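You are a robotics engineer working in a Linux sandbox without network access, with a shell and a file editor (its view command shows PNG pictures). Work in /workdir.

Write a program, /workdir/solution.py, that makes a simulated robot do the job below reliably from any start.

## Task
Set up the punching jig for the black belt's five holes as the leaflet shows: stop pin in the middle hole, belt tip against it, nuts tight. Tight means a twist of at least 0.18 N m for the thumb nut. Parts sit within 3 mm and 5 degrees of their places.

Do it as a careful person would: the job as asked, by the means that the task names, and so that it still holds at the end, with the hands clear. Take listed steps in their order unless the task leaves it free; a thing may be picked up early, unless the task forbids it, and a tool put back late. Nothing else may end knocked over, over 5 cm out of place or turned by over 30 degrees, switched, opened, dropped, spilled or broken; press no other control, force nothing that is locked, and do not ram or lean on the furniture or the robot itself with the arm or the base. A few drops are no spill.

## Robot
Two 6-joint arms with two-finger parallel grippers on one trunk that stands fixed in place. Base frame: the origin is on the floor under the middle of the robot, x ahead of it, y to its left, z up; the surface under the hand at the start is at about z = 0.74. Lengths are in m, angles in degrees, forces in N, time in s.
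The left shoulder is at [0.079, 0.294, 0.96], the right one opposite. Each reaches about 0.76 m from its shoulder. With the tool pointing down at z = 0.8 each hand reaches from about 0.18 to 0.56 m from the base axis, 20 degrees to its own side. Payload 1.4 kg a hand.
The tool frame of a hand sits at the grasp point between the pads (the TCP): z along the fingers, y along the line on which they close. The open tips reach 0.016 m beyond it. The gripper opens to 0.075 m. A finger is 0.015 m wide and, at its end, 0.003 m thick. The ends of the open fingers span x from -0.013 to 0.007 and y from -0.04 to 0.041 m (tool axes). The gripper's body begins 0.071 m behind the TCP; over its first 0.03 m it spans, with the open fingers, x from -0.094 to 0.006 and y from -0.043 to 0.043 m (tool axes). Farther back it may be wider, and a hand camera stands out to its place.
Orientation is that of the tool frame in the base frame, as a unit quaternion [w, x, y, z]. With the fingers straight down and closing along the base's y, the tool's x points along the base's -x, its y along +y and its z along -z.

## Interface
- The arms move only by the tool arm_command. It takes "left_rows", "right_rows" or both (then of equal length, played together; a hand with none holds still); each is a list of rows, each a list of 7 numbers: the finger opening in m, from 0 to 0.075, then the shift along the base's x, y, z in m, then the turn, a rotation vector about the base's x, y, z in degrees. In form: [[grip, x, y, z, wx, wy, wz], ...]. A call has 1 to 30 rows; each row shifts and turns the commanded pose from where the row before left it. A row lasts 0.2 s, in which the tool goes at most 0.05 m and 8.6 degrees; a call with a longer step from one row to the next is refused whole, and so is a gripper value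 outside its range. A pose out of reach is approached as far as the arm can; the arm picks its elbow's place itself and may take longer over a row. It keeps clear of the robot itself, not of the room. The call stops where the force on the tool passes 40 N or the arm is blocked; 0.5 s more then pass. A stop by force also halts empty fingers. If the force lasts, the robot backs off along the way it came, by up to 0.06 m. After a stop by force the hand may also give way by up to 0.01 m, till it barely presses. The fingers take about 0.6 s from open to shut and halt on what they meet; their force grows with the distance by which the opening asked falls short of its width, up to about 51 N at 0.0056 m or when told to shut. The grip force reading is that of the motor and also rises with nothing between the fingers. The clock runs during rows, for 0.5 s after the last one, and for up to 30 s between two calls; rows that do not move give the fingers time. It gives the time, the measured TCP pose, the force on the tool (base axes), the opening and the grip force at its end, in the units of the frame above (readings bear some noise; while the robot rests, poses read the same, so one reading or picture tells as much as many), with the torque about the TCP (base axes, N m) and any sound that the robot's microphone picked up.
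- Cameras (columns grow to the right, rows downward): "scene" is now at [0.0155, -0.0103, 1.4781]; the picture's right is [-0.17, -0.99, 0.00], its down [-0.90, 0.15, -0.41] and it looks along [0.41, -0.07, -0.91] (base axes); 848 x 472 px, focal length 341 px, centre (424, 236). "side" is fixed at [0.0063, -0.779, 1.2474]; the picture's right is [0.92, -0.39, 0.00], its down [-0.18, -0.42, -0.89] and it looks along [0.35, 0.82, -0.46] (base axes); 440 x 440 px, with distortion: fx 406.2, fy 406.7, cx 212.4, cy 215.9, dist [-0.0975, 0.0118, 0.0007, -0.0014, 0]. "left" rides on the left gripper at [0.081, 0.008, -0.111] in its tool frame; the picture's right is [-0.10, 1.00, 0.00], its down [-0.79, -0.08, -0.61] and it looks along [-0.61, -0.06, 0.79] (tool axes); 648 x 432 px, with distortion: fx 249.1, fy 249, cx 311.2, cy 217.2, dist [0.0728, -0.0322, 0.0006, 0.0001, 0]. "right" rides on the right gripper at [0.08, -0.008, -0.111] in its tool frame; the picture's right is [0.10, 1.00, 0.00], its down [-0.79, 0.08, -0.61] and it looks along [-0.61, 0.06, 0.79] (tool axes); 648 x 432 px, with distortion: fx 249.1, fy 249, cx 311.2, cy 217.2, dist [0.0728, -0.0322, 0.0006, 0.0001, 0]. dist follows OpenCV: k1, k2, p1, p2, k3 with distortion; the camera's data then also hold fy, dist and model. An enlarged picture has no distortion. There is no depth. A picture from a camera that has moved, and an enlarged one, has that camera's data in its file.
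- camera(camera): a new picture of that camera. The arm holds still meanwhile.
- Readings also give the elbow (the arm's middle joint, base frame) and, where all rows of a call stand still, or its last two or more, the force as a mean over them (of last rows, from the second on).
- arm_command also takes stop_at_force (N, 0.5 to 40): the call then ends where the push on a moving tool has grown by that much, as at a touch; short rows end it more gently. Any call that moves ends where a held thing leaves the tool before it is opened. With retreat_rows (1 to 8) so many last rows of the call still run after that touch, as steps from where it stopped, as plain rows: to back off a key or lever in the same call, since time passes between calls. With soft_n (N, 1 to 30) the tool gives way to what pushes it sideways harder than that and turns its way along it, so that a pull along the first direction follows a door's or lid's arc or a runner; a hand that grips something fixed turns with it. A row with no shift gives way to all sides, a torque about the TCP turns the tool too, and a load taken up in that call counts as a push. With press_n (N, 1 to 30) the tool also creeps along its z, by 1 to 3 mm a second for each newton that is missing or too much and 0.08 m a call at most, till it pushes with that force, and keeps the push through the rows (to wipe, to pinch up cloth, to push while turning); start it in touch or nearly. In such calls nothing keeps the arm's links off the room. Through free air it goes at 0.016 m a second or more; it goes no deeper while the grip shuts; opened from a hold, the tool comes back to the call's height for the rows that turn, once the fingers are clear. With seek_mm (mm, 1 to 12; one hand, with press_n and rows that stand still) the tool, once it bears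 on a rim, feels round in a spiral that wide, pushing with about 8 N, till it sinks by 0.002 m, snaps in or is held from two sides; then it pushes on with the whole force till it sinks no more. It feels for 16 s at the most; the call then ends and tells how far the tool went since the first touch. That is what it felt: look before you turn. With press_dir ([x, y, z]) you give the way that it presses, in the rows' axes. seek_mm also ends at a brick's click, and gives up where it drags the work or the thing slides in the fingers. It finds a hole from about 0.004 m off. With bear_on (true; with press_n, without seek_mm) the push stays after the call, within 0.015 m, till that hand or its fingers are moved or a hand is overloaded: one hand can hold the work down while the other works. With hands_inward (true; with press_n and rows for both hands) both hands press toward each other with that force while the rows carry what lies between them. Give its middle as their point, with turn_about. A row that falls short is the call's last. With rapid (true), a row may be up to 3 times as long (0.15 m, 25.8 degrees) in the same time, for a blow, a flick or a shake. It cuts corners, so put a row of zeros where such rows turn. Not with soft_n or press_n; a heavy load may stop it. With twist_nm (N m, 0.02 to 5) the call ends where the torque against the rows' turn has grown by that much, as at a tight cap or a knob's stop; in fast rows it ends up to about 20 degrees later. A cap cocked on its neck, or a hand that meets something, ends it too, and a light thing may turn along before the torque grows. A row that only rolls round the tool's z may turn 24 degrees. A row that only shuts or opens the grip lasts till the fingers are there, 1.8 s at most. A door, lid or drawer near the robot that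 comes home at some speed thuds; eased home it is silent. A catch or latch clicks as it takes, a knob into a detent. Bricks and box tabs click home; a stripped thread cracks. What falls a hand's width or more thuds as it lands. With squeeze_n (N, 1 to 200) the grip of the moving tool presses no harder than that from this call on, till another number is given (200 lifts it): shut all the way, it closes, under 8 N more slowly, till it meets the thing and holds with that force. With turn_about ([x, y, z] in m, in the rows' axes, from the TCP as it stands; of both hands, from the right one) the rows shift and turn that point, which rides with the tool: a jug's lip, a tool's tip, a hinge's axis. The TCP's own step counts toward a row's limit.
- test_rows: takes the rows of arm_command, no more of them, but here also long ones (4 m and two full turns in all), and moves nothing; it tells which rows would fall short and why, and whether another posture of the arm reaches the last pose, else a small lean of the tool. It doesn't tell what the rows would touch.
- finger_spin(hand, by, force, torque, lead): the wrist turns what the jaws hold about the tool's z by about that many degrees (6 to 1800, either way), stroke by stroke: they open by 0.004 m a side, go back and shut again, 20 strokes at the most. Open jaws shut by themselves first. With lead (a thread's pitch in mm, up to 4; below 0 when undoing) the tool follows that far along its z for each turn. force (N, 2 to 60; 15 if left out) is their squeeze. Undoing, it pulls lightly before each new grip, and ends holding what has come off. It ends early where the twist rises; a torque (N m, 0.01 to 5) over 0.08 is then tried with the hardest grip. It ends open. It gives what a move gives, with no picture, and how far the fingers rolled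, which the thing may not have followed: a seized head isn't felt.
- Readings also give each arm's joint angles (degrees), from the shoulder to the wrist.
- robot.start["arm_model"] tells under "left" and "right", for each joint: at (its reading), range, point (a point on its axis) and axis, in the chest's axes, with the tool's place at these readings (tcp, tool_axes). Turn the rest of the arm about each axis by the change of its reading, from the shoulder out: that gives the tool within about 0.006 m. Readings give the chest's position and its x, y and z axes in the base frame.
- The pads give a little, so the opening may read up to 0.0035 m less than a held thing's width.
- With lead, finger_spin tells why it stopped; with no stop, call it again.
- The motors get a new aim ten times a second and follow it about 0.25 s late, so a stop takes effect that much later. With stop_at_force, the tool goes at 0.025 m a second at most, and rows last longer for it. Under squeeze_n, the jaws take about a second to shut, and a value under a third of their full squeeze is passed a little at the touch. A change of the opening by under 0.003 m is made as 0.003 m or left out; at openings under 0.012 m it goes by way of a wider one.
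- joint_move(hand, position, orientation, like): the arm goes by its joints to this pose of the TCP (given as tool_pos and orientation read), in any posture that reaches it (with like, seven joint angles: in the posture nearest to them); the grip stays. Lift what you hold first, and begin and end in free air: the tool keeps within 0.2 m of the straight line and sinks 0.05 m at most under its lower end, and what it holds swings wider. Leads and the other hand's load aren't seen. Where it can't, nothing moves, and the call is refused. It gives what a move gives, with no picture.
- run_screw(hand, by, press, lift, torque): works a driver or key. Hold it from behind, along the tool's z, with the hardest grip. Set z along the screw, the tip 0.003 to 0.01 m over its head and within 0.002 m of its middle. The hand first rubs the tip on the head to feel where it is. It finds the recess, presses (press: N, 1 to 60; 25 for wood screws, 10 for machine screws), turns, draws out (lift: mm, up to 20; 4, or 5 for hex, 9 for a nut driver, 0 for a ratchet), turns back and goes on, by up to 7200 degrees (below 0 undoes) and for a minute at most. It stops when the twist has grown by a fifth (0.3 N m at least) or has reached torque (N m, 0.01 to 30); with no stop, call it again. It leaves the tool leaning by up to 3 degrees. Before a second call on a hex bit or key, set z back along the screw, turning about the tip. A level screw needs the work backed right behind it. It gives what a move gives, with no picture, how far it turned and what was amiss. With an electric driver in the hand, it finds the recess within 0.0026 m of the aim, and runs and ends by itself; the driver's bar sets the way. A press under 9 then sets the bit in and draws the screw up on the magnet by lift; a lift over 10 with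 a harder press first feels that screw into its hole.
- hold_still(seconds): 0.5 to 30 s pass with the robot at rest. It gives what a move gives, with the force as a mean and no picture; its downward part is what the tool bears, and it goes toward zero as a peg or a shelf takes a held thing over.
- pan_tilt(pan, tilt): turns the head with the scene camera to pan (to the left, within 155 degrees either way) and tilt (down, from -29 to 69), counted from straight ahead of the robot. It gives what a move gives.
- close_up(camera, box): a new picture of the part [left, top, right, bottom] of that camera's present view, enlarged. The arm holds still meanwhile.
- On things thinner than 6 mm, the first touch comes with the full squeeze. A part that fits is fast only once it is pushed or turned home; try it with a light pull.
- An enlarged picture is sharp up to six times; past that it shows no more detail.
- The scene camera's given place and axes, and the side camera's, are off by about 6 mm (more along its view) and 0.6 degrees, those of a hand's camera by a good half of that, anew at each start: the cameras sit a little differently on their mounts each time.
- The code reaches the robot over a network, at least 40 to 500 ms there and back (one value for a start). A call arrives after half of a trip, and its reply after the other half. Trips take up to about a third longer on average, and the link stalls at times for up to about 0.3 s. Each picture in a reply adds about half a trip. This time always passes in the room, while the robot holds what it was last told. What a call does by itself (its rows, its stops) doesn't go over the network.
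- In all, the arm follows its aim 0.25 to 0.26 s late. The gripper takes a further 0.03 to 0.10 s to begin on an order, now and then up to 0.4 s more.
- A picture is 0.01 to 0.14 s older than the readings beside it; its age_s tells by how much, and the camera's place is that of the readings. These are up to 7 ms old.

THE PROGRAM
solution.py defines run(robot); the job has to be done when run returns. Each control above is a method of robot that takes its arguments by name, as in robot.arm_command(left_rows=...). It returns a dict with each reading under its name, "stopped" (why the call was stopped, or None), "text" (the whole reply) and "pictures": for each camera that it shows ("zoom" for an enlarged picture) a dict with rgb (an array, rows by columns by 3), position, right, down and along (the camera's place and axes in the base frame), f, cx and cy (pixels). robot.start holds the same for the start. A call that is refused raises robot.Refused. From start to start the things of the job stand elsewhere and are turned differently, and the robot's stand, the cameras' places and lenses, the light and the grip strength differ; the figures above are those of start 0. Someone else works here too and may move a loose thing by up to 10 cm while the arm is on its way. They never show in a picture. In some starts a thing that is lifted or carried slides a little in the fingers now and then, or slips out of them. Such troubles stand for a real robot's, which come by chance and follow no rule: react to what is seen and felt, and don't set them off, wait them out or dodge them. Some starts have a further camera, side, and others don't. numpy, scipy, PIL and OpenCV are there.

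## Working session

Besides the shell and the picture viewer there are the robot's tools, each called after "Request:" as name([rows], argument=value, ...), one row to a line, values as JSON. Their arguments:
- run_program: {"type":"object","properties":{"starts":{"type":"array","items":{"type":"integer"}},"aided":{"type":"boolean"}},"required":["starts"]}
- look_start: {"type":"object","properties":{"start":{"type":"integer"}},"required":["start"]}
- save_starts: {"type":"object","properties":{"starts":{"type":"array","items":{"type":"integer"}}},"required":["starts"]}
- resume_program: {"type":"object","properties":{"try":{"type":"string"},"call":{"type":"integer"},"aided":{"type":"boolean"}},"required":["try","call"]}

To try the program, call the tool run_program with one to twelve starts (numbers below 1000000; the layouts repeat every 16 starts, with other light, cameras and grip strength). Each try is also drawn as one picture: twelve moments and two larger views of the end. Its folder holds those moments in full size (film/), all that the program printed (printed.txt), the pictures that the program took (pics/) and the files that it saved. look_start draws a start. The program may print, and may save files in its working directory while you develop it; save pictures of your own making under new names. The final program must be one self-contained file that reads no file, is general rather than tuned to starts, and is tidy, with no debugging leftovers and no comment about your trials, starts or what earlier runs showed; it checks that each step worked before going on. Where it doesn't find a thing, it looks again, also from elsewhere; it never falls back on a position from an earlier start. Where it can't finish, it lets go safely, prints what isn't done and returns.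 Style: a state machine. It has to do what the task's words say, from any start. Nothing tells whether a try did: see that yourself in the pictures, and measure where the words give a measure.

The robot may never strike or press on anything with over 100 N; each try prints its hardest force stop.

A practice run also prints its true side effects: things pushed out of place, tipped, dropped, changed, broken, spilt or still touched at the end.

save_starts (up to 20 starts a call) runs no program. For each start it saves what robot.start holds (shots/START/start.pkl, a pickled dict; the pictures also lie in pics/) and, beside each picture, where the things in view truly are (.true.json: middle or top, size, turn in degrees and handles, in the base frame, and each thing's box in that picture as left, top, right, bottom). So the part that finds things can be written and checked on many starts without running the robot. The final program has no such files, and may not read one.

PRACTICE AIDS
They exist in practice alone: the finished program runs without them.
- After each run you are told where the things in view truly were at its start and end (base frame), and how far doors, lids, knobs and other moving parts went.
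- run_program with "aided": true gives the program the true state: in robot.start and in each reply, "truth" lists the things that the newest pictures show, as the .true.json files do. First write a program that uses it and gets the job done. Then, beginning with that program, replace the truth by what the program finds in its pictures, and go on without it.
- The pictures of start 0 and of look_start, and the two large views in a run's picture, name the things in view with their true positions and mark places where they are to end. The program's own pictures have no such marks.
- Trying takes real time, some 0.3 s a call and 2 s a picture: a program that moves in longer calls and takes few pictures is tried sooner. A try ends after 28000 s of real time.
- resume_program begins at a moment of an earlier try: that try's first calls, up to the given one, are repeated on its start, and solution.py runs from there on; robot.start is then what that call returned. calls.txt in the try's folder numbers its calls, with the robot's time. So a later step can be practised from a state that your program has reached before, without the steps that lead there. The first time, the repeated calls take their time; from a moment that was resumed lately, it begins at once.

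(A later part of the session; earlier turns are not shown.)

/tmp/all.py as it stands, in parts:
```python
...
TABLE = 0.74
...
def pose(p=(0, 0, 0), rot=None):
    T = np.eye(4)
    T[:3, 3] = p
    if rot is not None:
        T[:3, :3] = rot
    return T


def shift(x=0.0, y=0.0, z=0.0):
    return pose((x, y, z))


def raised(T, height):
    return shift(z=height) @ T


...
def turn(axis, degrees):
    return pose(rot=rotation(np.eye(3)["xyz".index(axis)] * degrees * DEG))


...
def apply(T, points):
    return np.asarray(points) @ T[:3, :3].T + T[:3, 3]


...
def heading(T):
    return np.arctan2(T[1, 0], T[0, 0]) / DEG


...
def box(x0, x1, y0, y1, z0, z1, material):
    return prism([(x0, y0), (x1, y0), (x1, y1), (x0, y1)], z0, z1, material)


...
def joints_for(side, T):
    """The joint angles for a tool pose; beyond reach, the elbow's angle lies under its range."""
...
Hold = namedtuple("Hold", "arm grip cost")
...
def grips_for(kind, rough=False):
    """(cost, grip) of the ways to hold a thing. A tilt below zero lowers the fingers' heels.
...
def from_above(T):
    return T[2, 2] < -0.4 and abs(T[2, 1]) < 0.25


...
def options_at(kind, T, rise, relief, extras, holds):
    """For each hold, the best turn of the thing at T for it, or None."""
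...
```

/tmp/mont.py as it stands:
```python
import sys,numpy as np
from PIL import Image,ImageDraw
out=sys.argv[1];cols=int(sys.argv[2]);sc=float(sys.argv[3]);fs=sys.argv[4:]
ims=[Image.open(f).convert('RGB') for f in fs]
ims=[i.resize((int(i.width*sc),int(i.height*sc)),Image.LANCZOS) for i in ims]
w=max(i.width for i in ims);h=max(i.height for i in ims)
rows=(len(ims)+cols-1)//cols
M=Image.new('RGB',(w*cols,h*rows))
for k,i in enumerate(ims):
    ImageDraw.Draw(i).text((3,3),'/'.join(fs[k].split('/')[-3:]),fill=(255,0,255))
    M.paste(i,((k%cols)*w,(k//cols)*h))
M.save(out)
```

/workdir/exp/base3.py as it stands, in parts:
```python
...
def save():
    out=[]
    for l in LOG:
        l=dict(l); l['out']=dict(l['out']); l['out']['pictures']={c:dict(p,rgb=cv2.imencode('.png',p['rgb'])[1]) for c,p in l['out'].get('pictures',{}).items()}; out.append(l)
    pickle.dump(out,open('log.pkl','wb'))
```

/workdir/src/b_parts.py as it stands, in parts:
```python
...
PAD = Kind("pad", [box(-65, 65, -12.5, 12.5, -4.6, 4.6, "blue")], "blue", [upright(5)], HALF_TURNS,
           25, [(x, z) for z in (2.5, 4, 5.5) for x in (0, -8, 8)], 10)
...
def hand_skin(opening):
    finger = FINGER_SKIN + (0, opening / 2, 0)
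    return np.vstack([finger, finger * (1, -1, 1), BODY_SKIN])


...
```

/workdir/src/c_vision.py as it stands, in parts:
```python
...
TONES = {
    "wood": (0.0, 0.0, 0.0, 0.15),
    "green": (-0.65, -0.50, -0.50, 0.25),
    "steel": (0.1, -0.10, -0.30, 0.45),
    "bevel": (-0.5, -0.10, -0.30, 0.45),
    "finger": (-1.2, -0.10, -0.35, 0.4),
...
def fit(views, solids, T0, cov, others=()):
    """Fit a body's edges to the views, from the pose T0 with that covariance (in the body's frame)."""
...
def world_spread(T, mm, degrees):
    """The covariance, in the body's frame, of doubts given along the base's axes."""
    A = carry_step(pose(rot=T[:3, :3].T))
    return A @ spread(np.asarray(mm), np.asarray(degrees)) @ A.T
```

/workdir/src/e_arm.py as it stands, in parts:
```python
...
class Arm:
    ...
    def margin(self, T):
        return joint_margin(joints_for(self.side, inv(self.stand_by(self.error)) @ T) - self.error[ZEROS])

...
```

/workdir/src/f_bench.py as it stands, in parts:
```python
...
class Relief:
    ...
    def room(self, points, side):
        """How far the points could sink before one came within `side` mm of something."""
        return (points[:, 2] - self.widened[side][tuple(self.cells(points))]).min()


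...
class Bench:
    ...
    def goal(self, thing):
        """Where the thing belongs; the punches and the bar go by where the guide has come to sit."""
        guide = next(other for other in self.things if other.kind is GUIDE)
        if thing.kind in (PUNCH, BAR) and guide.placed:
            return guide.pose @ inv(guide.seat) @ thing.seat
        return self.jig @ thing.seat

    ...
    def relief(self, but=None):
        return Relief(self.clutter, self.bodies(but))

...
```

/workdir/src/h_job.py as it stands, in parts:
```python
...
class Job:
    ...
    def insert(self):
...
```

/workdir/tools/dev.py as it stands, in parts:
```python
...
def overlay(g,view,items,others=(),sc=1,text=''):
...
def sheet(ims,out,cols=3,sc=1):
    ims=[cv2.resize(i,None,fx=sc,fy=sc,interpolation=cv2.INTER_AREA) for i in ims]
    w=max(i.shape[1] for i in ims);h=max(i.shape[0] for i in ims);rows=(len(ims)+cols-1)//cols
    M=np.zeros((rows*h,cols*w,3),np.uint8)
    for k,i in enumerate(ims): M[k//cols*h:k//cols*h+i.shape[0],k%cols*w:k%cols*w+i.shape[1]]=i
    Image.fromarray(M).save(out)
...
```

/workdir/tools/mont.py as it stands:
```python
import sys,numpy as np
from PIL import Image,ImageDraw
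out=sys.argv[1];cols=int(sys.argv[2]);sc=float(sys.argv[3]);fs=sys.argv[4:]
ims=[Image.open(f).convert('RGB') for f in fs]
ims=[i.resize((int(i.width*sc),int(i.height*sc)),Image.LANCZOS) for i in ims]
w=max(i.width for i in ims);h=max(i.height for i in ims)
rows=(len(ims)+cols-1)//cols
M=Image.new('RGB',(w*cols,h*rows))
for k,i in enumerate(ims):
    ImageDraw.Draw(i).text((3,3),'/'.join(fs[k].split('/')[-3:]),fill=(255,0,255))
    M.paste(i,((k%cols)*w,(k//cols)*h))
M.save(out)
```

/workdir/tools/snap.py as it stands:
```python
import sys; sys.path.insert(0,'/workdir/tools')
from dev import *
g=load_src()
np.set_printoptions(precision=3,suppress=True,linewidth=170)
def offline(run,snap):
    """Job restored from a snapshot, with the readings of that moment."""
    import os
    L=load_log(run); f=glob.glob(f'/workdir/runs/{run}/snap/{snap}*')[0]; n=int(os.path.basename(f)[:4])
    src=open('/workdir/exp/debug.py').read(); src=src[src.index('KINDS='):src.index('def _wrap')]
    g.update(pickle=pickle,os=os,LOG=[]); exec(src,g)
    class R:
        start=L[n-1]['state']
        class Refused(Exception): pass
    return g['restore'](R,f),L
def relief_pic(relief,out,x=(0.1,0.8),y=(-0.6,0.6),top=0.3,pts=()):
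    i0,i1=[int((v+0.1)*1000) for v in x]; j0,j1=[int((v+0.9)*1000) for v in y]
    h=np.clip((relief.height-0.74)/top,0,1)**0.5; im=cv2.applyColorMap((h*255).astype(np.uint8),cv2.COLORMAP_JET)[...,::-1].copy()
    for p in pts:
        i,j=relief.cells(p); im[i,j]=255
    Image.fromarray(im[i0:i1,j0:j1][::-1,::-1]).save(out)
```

View /tmp/m.png

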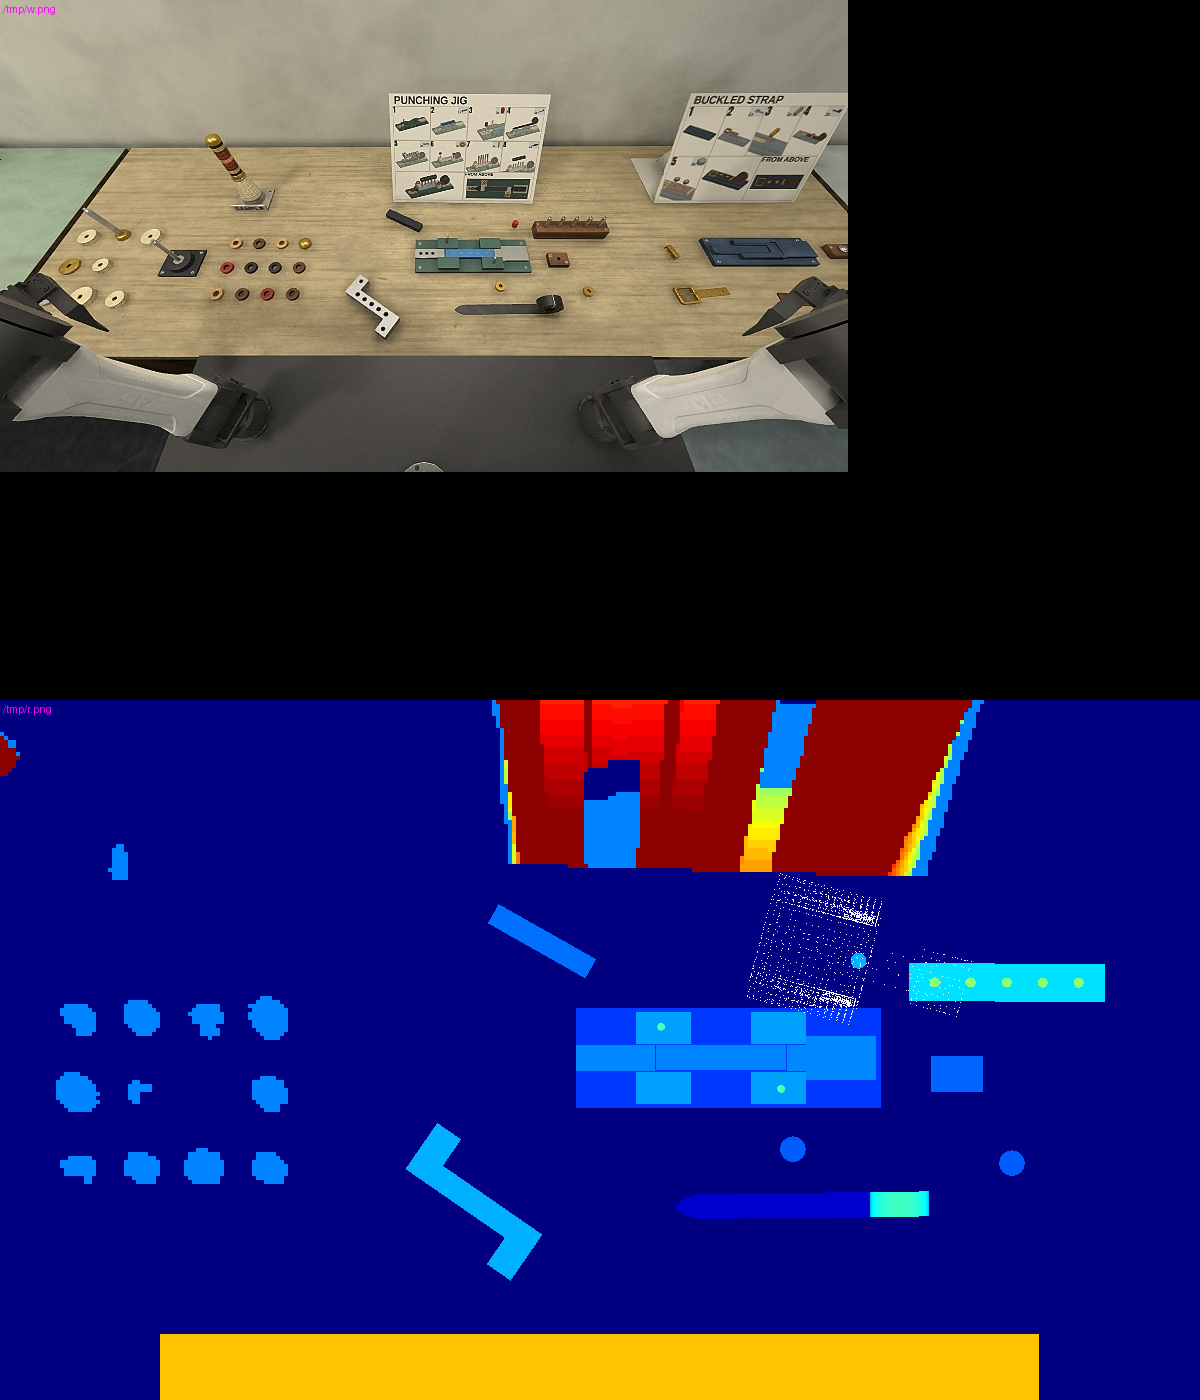

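```bash
cd /workdir && cat > /tmp/b.py <<'EOF'
import sys; sys.path.insert(0,'/workdir/tools')
from snap import *
import glob
print(sorted(os.listdir('runs/017_start15/snap'))[:3])
j,L=offline('017_start15',sorted(os.listdir('runs/017_start15/snap'))[1][:4]); globals().update(g)
t=j.bench.things[0]; rel=j.bench.relief(t)
print(t.pose,heading(t.pose),j.bench.jig[:3,3])
for a in j.arms: print(a.error)
for rough in (False,True):
  H=[Hold(a,gr,c) for a in j.arms for c,gr in grips_for(PAD,rough)]
  o=options_at(PAD,t.pose,0.04,rel,(.014,.007),H); print(rough,sum(x is not None for x in o))
  m=sorted([(round(min(h.arm.margin(T),h.arm.margin(raised(T,.04))),1),h.arm.side,round(h.cost,2),joints_for(h.arm.side,T).round().tolist(),round(rel.room(apply(T,hand_skin(.032)),1),4)) for h in H for tu in PAD.turns for T in [t.pose@tu@h.grip] if from_above(T)],reverse=True)
  for x in m[:12]: print(x)
  e=options_at(PAD,j.bench.goal(t),.025,rel,(.005,),H); print('ends',sum(x is not None for x in e))
relief_pic(j.bench.relief(),'/tmp/r.png')
Image.fromarray(j.bench.whole.rgb).save('/tmp/w.png')
EOF
python /tmp/b.py && python tools/mont.py /tmp/m.png 2 0.8 /tmp/w.png /tmp/r.png shots/15/pics/*side.png start0/pics/000_side.png 2>&1 | tail -1; ls shots/15/pics
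```

```text
['0062_survey.pkl', '0068_plan.pkl', '0068_recover.pkl']
[[-0.42  -0.907  0.     0.602]
 [ 0.907 -0.42   0.     0.081]
 [ 0.     0.     1.     0.744]
 [ 0.     0.     0.     1.   ]] 114.84871756593489 [ 0.494 -0.064  0.74 ]
[ 0.699 -0.011  0.438 -1.359 -0.492 -1.535  0.     0.555 -1.388  1.657  9.595  0.    -2.637  0.502  0.553 -0.101 -0.058 -0.331 -9.885  4.879  0.312  0.046 -0.042  0.215
 -0.    -0.     0.     0.     0.     0.   ]
[ 0.416 -0.579  0.567  0.971 -1.905  3.43   0.     0.42   1.224  2.641  4.263  0.     1.371  2.56  -0.873  0.032  0.108  0.042  6.121 10.477 -0.276 -0.007 -0.012  0.007
 -0.004 -0.003  0.002  0.    -0.     0.   ]
False 0
(np.float64(48.1), 'left', 1.48, [-13.0, 61.0, 76.0, 5.0, -38.0, -38.0], np.float64(-0.0093))
(np.float64(48.1), 'left', 1.12, [-13.0, 61.0, 76.0, 5.0, -38.0, -38.0], np.float64(-0.0108))
(np.float64(48.1), 'left', 0.76, [-13.0, 61.0, 76.0, 5.0, -38.0, -38.0], np.float64(-0.0123))
(np.float64(47.7), 'left', 1.6, [-12.0, 60.0, 78.0, 4.0, -39.0, -39.0], np.float64(-0.0093))
(np.float64(47.7), 'left', 1.24, [-12.0, 60.0, 78.0, 4.0, -39.0, -39.0], np.float64(-0.0108))
(np.float64(47.7), 'left', 0.88, [-12.0, 60.0, 78.0, 4.0, -39.0, -39.0], np.float64(-0.0123))
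(np.float64(45.5), 'left', 1.0, [-14.0, 62.0, 74.0, 5.0, -38.0, -37.0], np.float64(-0.0123))
(np.float64(45.4), 'left', 1.72, [-14.0, 62.0, 74.0, 5.0, -38.0, -37.0], np.float64(-0.0093))
(np.float64(45.4), 'left', 1.36, [-14.0, 62.0, 74.0, 5.0, -38.0, -37.0], np.float64(-0.0108))
(np.float64(42.8), 'left', 1.56, [-12.0, 62.0, 81.0, -9.0, -44.0, -33.0], np.float64(-0.0304))
(np.float64(42.8), 'left', 1.2, [-12.0, 62.0, 81.0, -9.0, -44.0, -33.0], np.float64(-0.0319))
(np.float64(42.8), 'left', 0.84, [-12.0, 62.0, 81.0, -9.0, -44.0, -33.0], np.float64(-0.0334))
ends 37
True 0
(np.float64(57.7), 'left', 2.06, [-17.0, 56.0, 85.0, -2.0, -25.0, -44.0], np.float64(-0.0061))
(np.float64(56.6), 'left', 1.94, [-17.0, 57.0, 83.0, -1.0, -25.0, -44.0], np.float64(-0.0061))
(np.float64(56.1), 'left', 2.04, [-16.0, 58.0, 86.0, -10.0, -30.0, -42.0], np.float64(-0.0181))
(np.float64(55.8), 'left', 1.8, [-16.0, 57.0, 88.0, -11.0, -31.0, -43.0], np.float64(-0.0181))
(np.float64(55.3), 'left', 1.92, [-15.0, 56.0, 90.0, -12.0, -31.0, -43.0], np.float64(-0.0181))
(np.float64(55.1), 'left', 2.18, [-18.0, 58.0, 81.0, 0.0, -24.0, -43.0], np.float64(-0.0061))
(np.float64(52.7), 'left', 1.92, [-15.0, 59.0, 81.0, -3.0, -34.0, -40.0], np.float64(-0.0141))
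(np.float64(52.7), 'left', 1.56, [-15.0, 60.0, 81.0, -3.0, -34.0, -40.0], np.float64(-0.0156))
(np.float64(52.4), 'left', 1.94, [-15.0, 58.0, 79.0, 7.0, -29.0, -43.0], np.float64(-0.0028))
(np.float64(52.4), 'left', 1.58, [-15.0, 58.0, 79.0, 6.0, -29.0, -43.0], np.float64(-0.0043))
(np.float64(52.3), 'left', 1.68, [-14.0, 58.0, 83.0, -4.0, -34.0, -41.0], np.float64(-0.0141))
(np.float64(52.3), 'left', 1.32, [-14.0, 59.0, 83.0, -4.0, -34.0, -41.0], np.float64(-0.0156))
ends 40
000_left.json
000_left.png
000_left.true.json
000_right.json
000_right.png
000_right.true.json
000_scene.json
000_scene.png
000_scene.true.json
000_side.json
000_side.png
000_side.true.json
```

View /tmp/m.png

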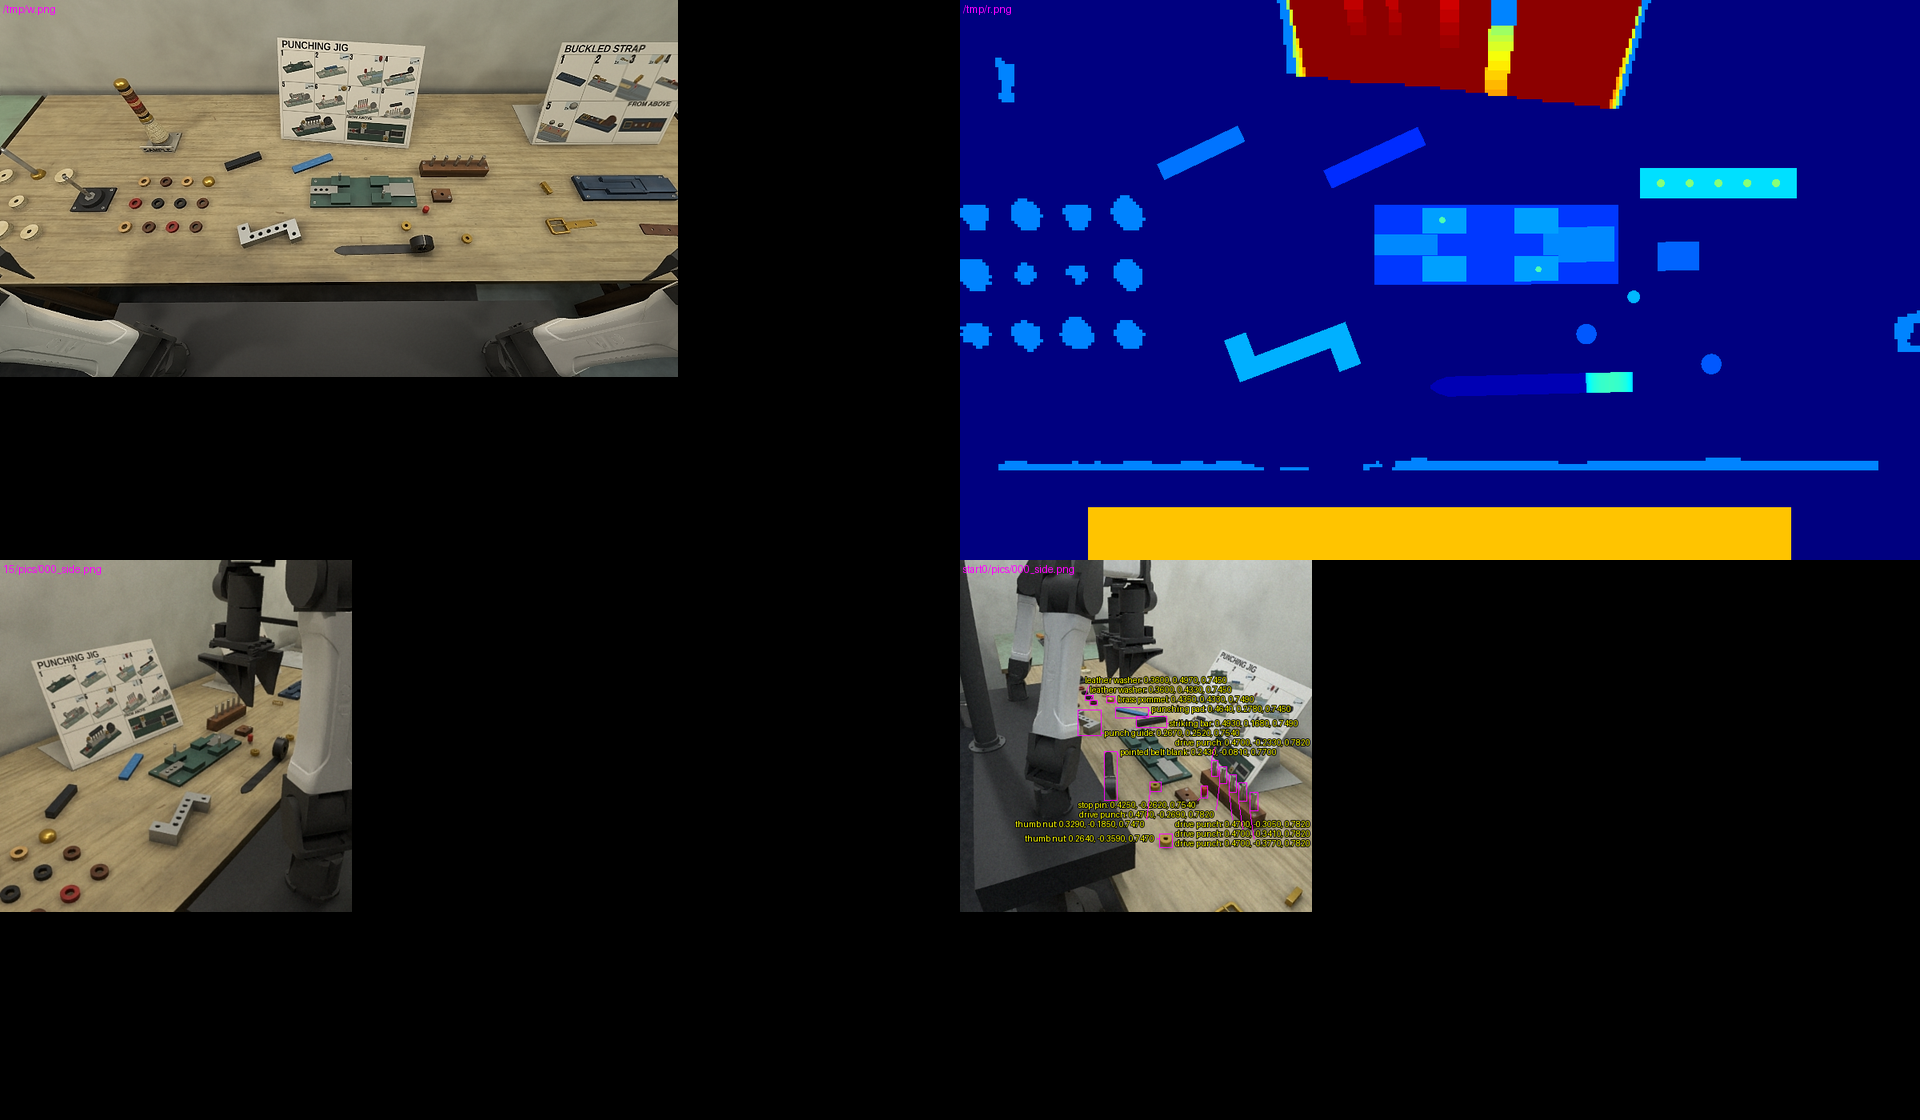

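```bash
cd /workdir && cat > /tmp/b.py <<'EOF'
import sys; sys.path.insert(0,'/workdir/tools')
from snap import *
from scipy.optimize import least_squares
globals().update(g)
ims=[]
for s in (0,3,4,6,7,10,13,15):
    run=f'017_start{s}'
    j,L=offline(run,sorted(os.listdir(f'runs/{run}/snap'))[1][:4])
    v=j.bench.whole; J=j.bench.jig[:3,3]
    best=None
    TONES['paper']=(0.25,-0.1,-0.3,0.4)
    for lean in (15,20,25,30):
      for yaw in (-8,-4,0,4,8):
       for W,H in ((380,270),):
        S=[box(0,2,-W/2,W/2,0,H,'paper')]
        T=shift(J[0]+.185,J[1]-.08,TABLE)@turn('z',yaw)@turn('y',lean)
        f=fit([v],S,T,world_spread(T,(10,30,.1),(.01,3,3)))
        if best is None or f.quality>best.quality: best=f
    T=best.pose; print(s,round(best.quality,2),T[:3,3]-J,'yaw %.1f lean %.1f'%(heading(T),np.degrees(np.arccos(T[2,2]))))
    ims.append(overlay(g,v,[(S,T)])[20:260,250:620])
sheet(ims,'/tmp/m.png',4,1.2)
EOF
python /tmp/b.py
```

```text
0 0.58 [ 0.201 -0.117 -0.   ] yaw -7.3 lean 27.1
3 0.48 [ 0.19  -0.017  0.   ] yaw -1.5 lean 28.4
4 0.32 [ 0.165 -0.08   0.   ] yaw -5.4 lean 4.3
6 0.33 [ 0.168 -0.064  0.   ] yaw -5.1 lean 4.5
7 0.49 [ 0.212 -0.01   0.   ] yaw 2.8 lean 31.3
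10 0.36 [ 0.224 -0.013  0.   ] yaw 6.1 lean 24.2
13 0.42 [ 0.15  -0.049 -0.   ] yaw -12.8 lean 7.6
15 0.45 [0.194 0.022 0.   ] yaw -5.5 lean 30.6
```

View /tmp/m.png

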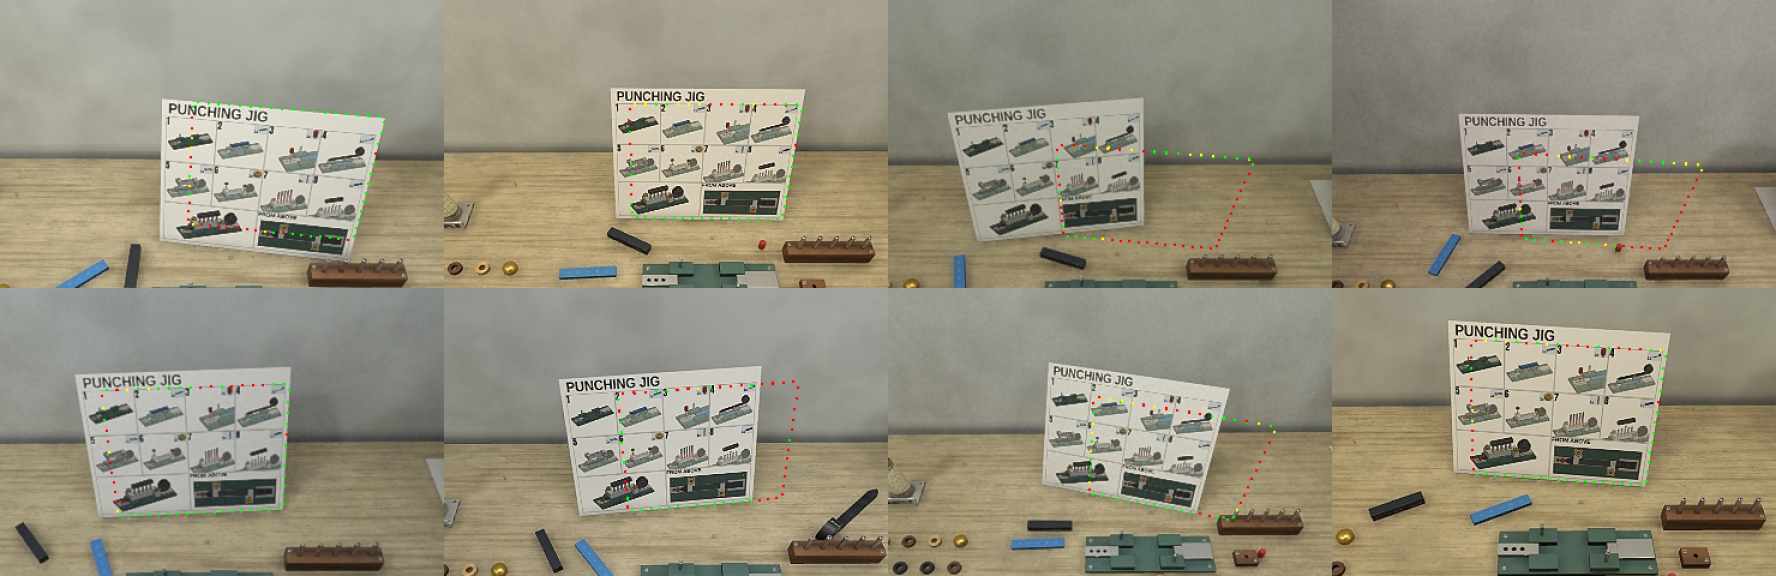

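```bash
cd /workdir && cat > /tmp/b.py <<'EOF'
import sys; sys.path.insert(0,'/workdir/tools')
from snap import *
globals().update(g)
ims=[];items=[]
TONES['paper']=(0.25,-0.1,-0.3,0.4)
def make(D): return [box(0,2,-D['W']/2,D['W']/2,0,D['H'],'paper')]
D=dict(W=420.,H=297.)
for s in (0,3,4,6,7,10,13,15):
    run=f'017_start{s}'
    j,L=offline(run,sorted(os.listdir(f'runs/{run}/snap'))[1][:4])
    v=j.bench.whole; J=j.bench.jig[:3,3]
    best=None
    for dy in (-.1,0,.1,.2):
      for yaw in (-12,-6,0,6,12):
        S=make(D)
        T=shift(J[0]+.19,J[1]+dy,TABLE)@turn('z',yaw)@turn('y',28)
        f=fit([v],S,T,world_spread(T,(10,30,.1),(.01,2,3)))
        if best is None or f.quality>best.quality: best=f
    T=best.pose; print(s,round(best.quality,2),T[:3,3]-J,'yaw %.1f lean %.1f'%(heading(T),np.degrees(np.arccos(T[2,2]))))
    ims.append(overlay(g,v,[(S,T)])[20:260,250:620])
sheet(ims,'/tmp/m.png',4,1.2)
EOF
python /tmp/b.py
```

```text
0 0.66 [ 0.154 -0.081  0.   ] yaw -5.0 lean 26.5
3 0.59 [ 0.189 -0.005 -0.   ] yaw 3.3 lean 27.3
4 0.59 [0.193 0.115 0.   ] yaw 7.0 lean 27.5
6 0.61 [0.202 0.06  0.   ] yaw -0.9 lean 27.9
7 0.59 [0.21  0.014 0.   ] yaw 2.6 lean 27.5
10 0.55 [0.214 0.085 0.   ] yaw 5.9 lean 27.8
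13 0.73 [0.183 0.058 0.   ] yaw -12.1 lean 27.8
15 0.54 [0.195 0.038 0.   ] yaw -1.7 lean 28.1
```

View /tmp/m.png

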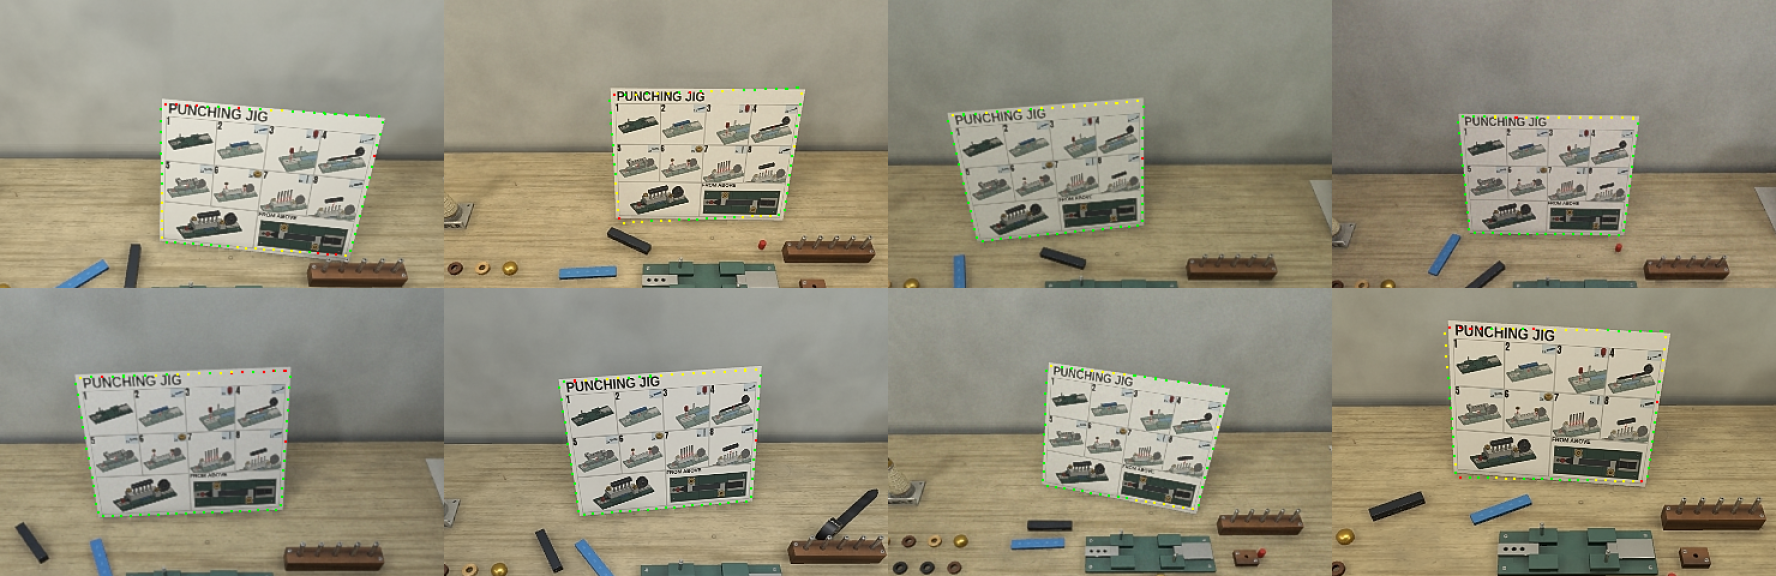

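```bash
cd /workdir && for s in 4 10; do n=$(grep -n "not where" runs/017_start$s/debug.txt | head -1 | cut -d: -f1); sed -n "$((n-22)),$((n+30))p" runs/017_start$s/debug.txt | grep -v -E "step|settle" | cut -c1-170; echo; done
```

```text
505   fit 197 S nut q0.33 175 [-2.11  1.46 -0.53 -0.02  0.02 -0.  ]
505   fit 198 S nut q0.29 190 [ 2.19  1.14 -0.07  0.02  0.04  0.  ]
505   fit 199 S nut q0.30 178 [-2.34  0.94 -0.46  0.   -0.   -0.97]
506   fit 200 S nut q0.39 178 [ 0.58  0.01  0.13  0.01 -0.05  0.  ]
507   fit 201 S nut q0.36 102 [0.38 0.3  0.08 0.01 0.01 0.57]
507 == plan thumb nut t=946
507    plan right tilt -0 pinch [0.  0.  1.5] open 0.04 final True [ -2.  33. 117.  30.  -0.  62.] [ 37.  58.  57.  65.  -0. -97.]
507 == scout thumb nut t=946
520   fit 202 H nut q0.69 232 [ 0.77  0.31  0.78  0.13 -0.1  -0.01]
520   fit 203 H nut q0.42 267 [ 0.39  0.44  1.47 -0.16  0.13 -0.  ]
520   fit 204 H nut q0.26 280 [-1.79 -1.58 -0.73 -0.   -0.   -0.58]
520   fit 205 H nut q0.36 203 [-0.8  -1.54 -0.89 -0.02  0.03  3.55]
520 == plan thumb nut t=977
522    plan right tilt -30 pinch [0. 0. 3.] open 0.04 final True [ 31.  40. 122.  44.  15. -27.] [ 53.  46.  91.  56. -27.  64.]
522 == approach thumb nut t=977
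526   fit 206 H nut q0.49 237 [-1.35  0.12 -1.05 -0.02  0.01  0.  ]
529   fit 207 H nut q0.35 250 [ 0.84  0.07  0.15 -0.04  0.04  0.  ]
529    TROUBLE the thumb nut is not where it was
529 == recover thumb nut t=996
532 == survey thumb nut t=1002
539   fit 209 S nut q0.00 0 [0. 0. 0. 0. 0. 0.]
540   fit 210 S nut q0.17 197 [-6.91  1.72 -0.82 -0.01 -0.04 -0.  ]
541   fit 211 S nut q0.29 171 [ 0.12  0.4  -0.1  -0.01 -0.05  1.08]
541   fit 212 S nut q0.30 196 [ 1.07  2.9  -0.59  0.    0.    4.05]
542   fit 213 S nut q0.42 182 [-0.18  2.61 -0.6  -0.06 -0.03 -1.88]
542   fit 214 S nut q0.38 174 [-0.82  0.98 -0.39 -0.04 -0.01 -2.36]
543   fit 215 S nut q0.36 191 [-1.28  0.66 -0.29 -0.   -0.   -5.42]
544   fit 216 S nut q0.38 187 [ 0.48 -2.92  0.6   0.03 -0.   -0.  ]
545   fit 217 S nut q0.29 178 [ 0.44  1.67 -0.33 -0.04 -0.02 -1.37]
545   fit 218 S nut q0.32 175 [-2.18  1.41 -0.51 -0.02  0.02 -0.  ]
545   fit 219 S nut q0.32 178 [-1.04  0.96 -0.3   0.02  0.    1.61]
545   fit 220 S nut q0.28 190 [ 2.35  1.13 -0.06  0.01  0.04 -0.  ]
546   fit 221 S nut q0.38 178 [ 0.57  0.18 -0.03 -0.   -0.    0.  ]
547   fit 222 S nut q0.39 102 [-0.5  -0.6  -0.19 -0.02 -0.02 -0.86]
547 == plan thumb nut t=1012
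547    plan right tilt -30 pinch [0. 0. 3.] open 0.04 final True [ 31.  40. 122.  44.  15. -27.] [ 53.  46.  91.  56. -27.  64.]
547 == scout thumb nut t=1012
561   fit 223 H nut q0.69 231 [ 0.64  0.24  0.74  0.08 -0.06 -0.02]
561   fit 224 H nut q0.43 265 [-0.04  0.18  0.89 -0.13  0.22 -0.02]
561   fit 225 H nut q0.25 279 [-2.03 -1.27 -1.06  0.04 -0.04 -0.67]
561   fit 226 H nut q0.34 201 [-1.16 -1.33 -0.91 -0.03  0.03  0.97]
561 == plan thumb nut t=1047
563    plan right tilt -30 pinch [0. 0. 3.] open 0.04 final True [ 31.  40. 122.  44.  15. -27.] [ 53.  46.  91.  56. -27.  64.]

512   fit 188 S nut q0.32 189 [ 1.02 -1.44  0.42  0.04 -0.01 -0.  ]
513   fit 189 S nut q0.20 174 [ 0.49 -3.97  0.35  0.    0.02  0.23]
514   fit 190 S nut q0.26 191 [ 1.46  1.13 -0.23  0.01  0.05  0.  ]
515   fit 191 S nut q0.34 175 [-0.76  0.63 -0.27  0.01 -0.    0.  ]
515   fit 192 S nut q0.35 174 [-0.06 -0.24  0.07 -0.   -0.   -2.85]
516   fit 193 S nut q0.34 197 [-2.33  0.62 -0.44 -0.02 -0.   -4.07]
516   fit 194 S nut q0.28 179 [-0.65  0.9  -0.31 -0.03 -0.    2.39]
517   fit 195 S nut q0.35 193 [-0.57  2.52 -0.71 -0.03 -0.01  0.88]
518   fit 196 S nut q0.22 177 [ 4.03  1.87 -0.19 -0.01 -0.01  1.87]
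518 == plan thumb nut t=736
518    plan right tilt -0 pinch [0.  0.  1.5] open 0.04 final True [-19.  36. 111.  33.  -0.  94.] [  27.   45.   82.   54.   -0. -102.]
518 == scout thumb nut t=736
522   fit 197 H nut q0.36 166 [-0.23  0.05 -0.   -0.    0.02 -1.14]
522   fit 198 H nut q0.30 126 [-7.54 -1.69  0.72  0.01 -0.05  1.59]
522   fit 199 H nut q0.54 215 [-2.4  -0.03  0.32  0.03  0.11  0.  ]
522   fit 200 H nut q0.80 193 [-1.87  0.22 -1.13 -0.14 -0.04 -0.01]
522 == plan thumb nut t=747
524    plan right tilt -30 pinch [0. 0. 3.] open 0.04 final True [ 14.  39. 126.  45.   7. -13.] [ 38.  47.  89.  63. -23.  48.]
524 == approach thumb nut t=747
527   fit 201 H nut q0.32 236 [ 1.49  0.04  1.14  0.01 -0.01 -0.  ]
527    TROUBLE the thumb nut is not where it was
527 == recover thumb nut t=754
530 == survey thumb nut t=759
538   fit 203 S nut q0.54 139 [ 3.35 -0.05  0.14  0.02  0.01  0.  ]
539   fit 204 S nut q0.15 196 [-6.89  4.21 -1.07 -0.02 -0.04 -0.  ]
539 == plan thumb nut t=767
541    plan right tilt -30 pinch [0. 0. 3.] open 0.04 final True [ 14.  39. 125.  45.   7. -12.] [ 38.  47.  89.  63. -23.  48.]
541 == approach thumb nut t=767
545   fit 205 H nut q0.27 236 [-1.15 -0.51  1.29  0.01 -0.02 -0.  ]
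545    TROUBLE the thumb nut is not where it was
545 == recover thumb nut t=777
548 == survey thumb nut t=782
555   fit 207 S nut q0.15 196 [-6.92  4.19 -1.07 -0.03 -0.04 -0.  ]
556   fit 208 S nut q0.28 175 [ 0.48  0.86 -0.25 -0.01 -0.02  4.34]
556   fit 209 S nut q0.27 199 [ 1.24  1.79 -0.36  0.    0.01  3.26]
557   fit 210 S nut q0.29 189 [ 0.95 -1.48  0.46  0.05 -0.02  0.  ]
558   fit 211 S nut q0.25 191 [ 1.51  1.23 -0.19  0.    0.04  0.  ]
559   fit 212 S nut q0.39 175 [-0.1  -0.33  0.08  0.02  0.01 -3.53]
560   fit 213 S nut q0.22 177 [ 4.05  1.91 -0.2  -0.   -0.    1.22]
560   fit 214 S nut q0.28 179 [-0.59  0.73 -0.28 -0.03 -0.    1.95]
561   fit 215 S nut q0.36 175 [-0.76  0.55 -0.21  0.01 -0.02 -0.  ]
562   fit 216 S nut q0.33 197 [-2.24  1.33 -0.59  0.   -0.   -0.14]
563   fit 217 S nut q0.36 187 [-0.82  1.82 -0.55 -0.03 -0.02 -1.14]
563 == plan thumb nut t=789
563    plan right tilt -30 pinch [0. 0. 3.] open 0.04 final True [ 14.  39. 125.  45.   7. -12.] [ 38.  47.  89.  63. -23.  48.]
563 == scout thumb nut t=789
```

```bash
cd /workdir && s=7; n=$(grep -n "not where" runs/017_start$s/debug.txt | head -1 | cut -d: -f1); sed -n "$((n-8)),$((n+26))p" runs/017_start$s/debug.txt | grep -v -E "step|settle" | cut -c1-170; grep "pin" runs/017_start7/debug.txt | head -8
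```

```text
114   fit 73 S bar q0.00 0 [0. 0. 0. 0. 0. 0.]
114 == plan pad t=183
116    plan right tilt -90 pinch [0. 0. 3.] open 0.03 final False [ 29.  36. 111.  33.   0.  64.] [ 39.  34. 115.  31.  -0. -99.]
116 == approach stop pin t=183
121   fit 74 H pin q0.49 219 [-2.97  0.15 -1.23  0.4   0.02  0.31]
125   fit 75 H pin q0.43 262 [-0.38  0.36 -0.19  0.43  0.02 -0.27]
125    TROUBLE the stop pin is not where it was
125 == recover stop pin t=202
128 == survey stop pin t=207
133   fit 77 S guide q0.00 0 [0. 0. 0. 0. 0. 0.]
133   fit 80 S bar q0.00 0 [0. 0. 0. 0. 0. 0.]
134   fit 81 S pin q0.65 126 [-0.06  0.05  0.02 -0.01 -0.    0.55]
135   fit 82 S pin q0.18 132 [-2.11  2.58 -0.15 -0.02 -0.    0.  ]
135 == plan stop pin t=216
137    plan right tilt -90 pinch [0. 0. 3.] open 0.03 final False [ 29.  36. 111.  33.   0.  65.] [ 39.  34. 115.  31.  -0. -99.]
137 == approach stop pin t=216
140   fit 83 H pin q0.50 223 [-2.6  -1.52 -1.4   0.28  0.02 -0.31]
143   fit 84 H pin q0.45 260 [-0.5   1.18 -0.05  0.32  0.02 -0.19]
143    TROUBLE the stop pin is not where it was
143 == recover stop pin t=233
146 == survey stop pin t=238
152   fit 86 S guide q0.00 0 [0. 0. 0. 0. 0. 0.]
152   fit 89 S bar q0.00 0 [0. 0. 0. 0. 0. 0.]
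153   fit 90 S pin q0.15 132 [-1.94  2.47 -0.13 -0.01  0.    0.  ]
154   fit 91 S pin q0.26 173 [-0.69 -1.45 -0.39  0.02 -0.03 -0.  ]
154   fit 92 S pin q0.32 151 [-0.13 -0.68 -0.17 -0.03  0.01 -0.47]
154   fit 93 S pin q0.30 171 [ 0.18 -0.22 -0.06 -0.04  0.02 -1.57]
154   fit 94 S pin q0.36 150 [-0.79 -0.78 -0.27 -0.03 -0.08 -0.  ]
154 == plan stop pin t=247
16   fit 12 S pin q0.65 125 [-0.64  1.43 -0.12 -0.04 -0.    2.85]
16   fit 13 S pin q0.65 125 [-0.79  2.53 -0.2  -0.04 -0.    2.85]
16   fit 14 S pin q0.46 116 [-0.25 -0.16 -0.05 -0.01 -0.    1.52]
16   fit 15 S pin q0.46 118 [-0.44 -0.27 -0.06 -0.   -0.    1.63]
16   fit 16 S pin q0.29 159 [ 2.76  0.39  0.28 -0.04 -0.02 -0.  ]
16   fit 17 S pin q0.35 137 [-1.4  -1.67 -0.14  0.02  0.02 -0.  ]
16   fit 18 S pin q0.34 137 [-1.83 -1.6  -0.15  0.01 -0.01 -0.  ]
16   fit 19 S pin q0.29 159 [ 4.12  0.35  0.44 -0.03 -0.02 -0.  ]
```

```bash
cd /workdir && python tools/mont.py /tmp/m.png 3 1 runs/017_start4/fits/{202,206,207}* runs/017_start10/fits/{200,201}* runs/017_start7/fits/{074,075,084,081}*
```

```text
(no output)
```

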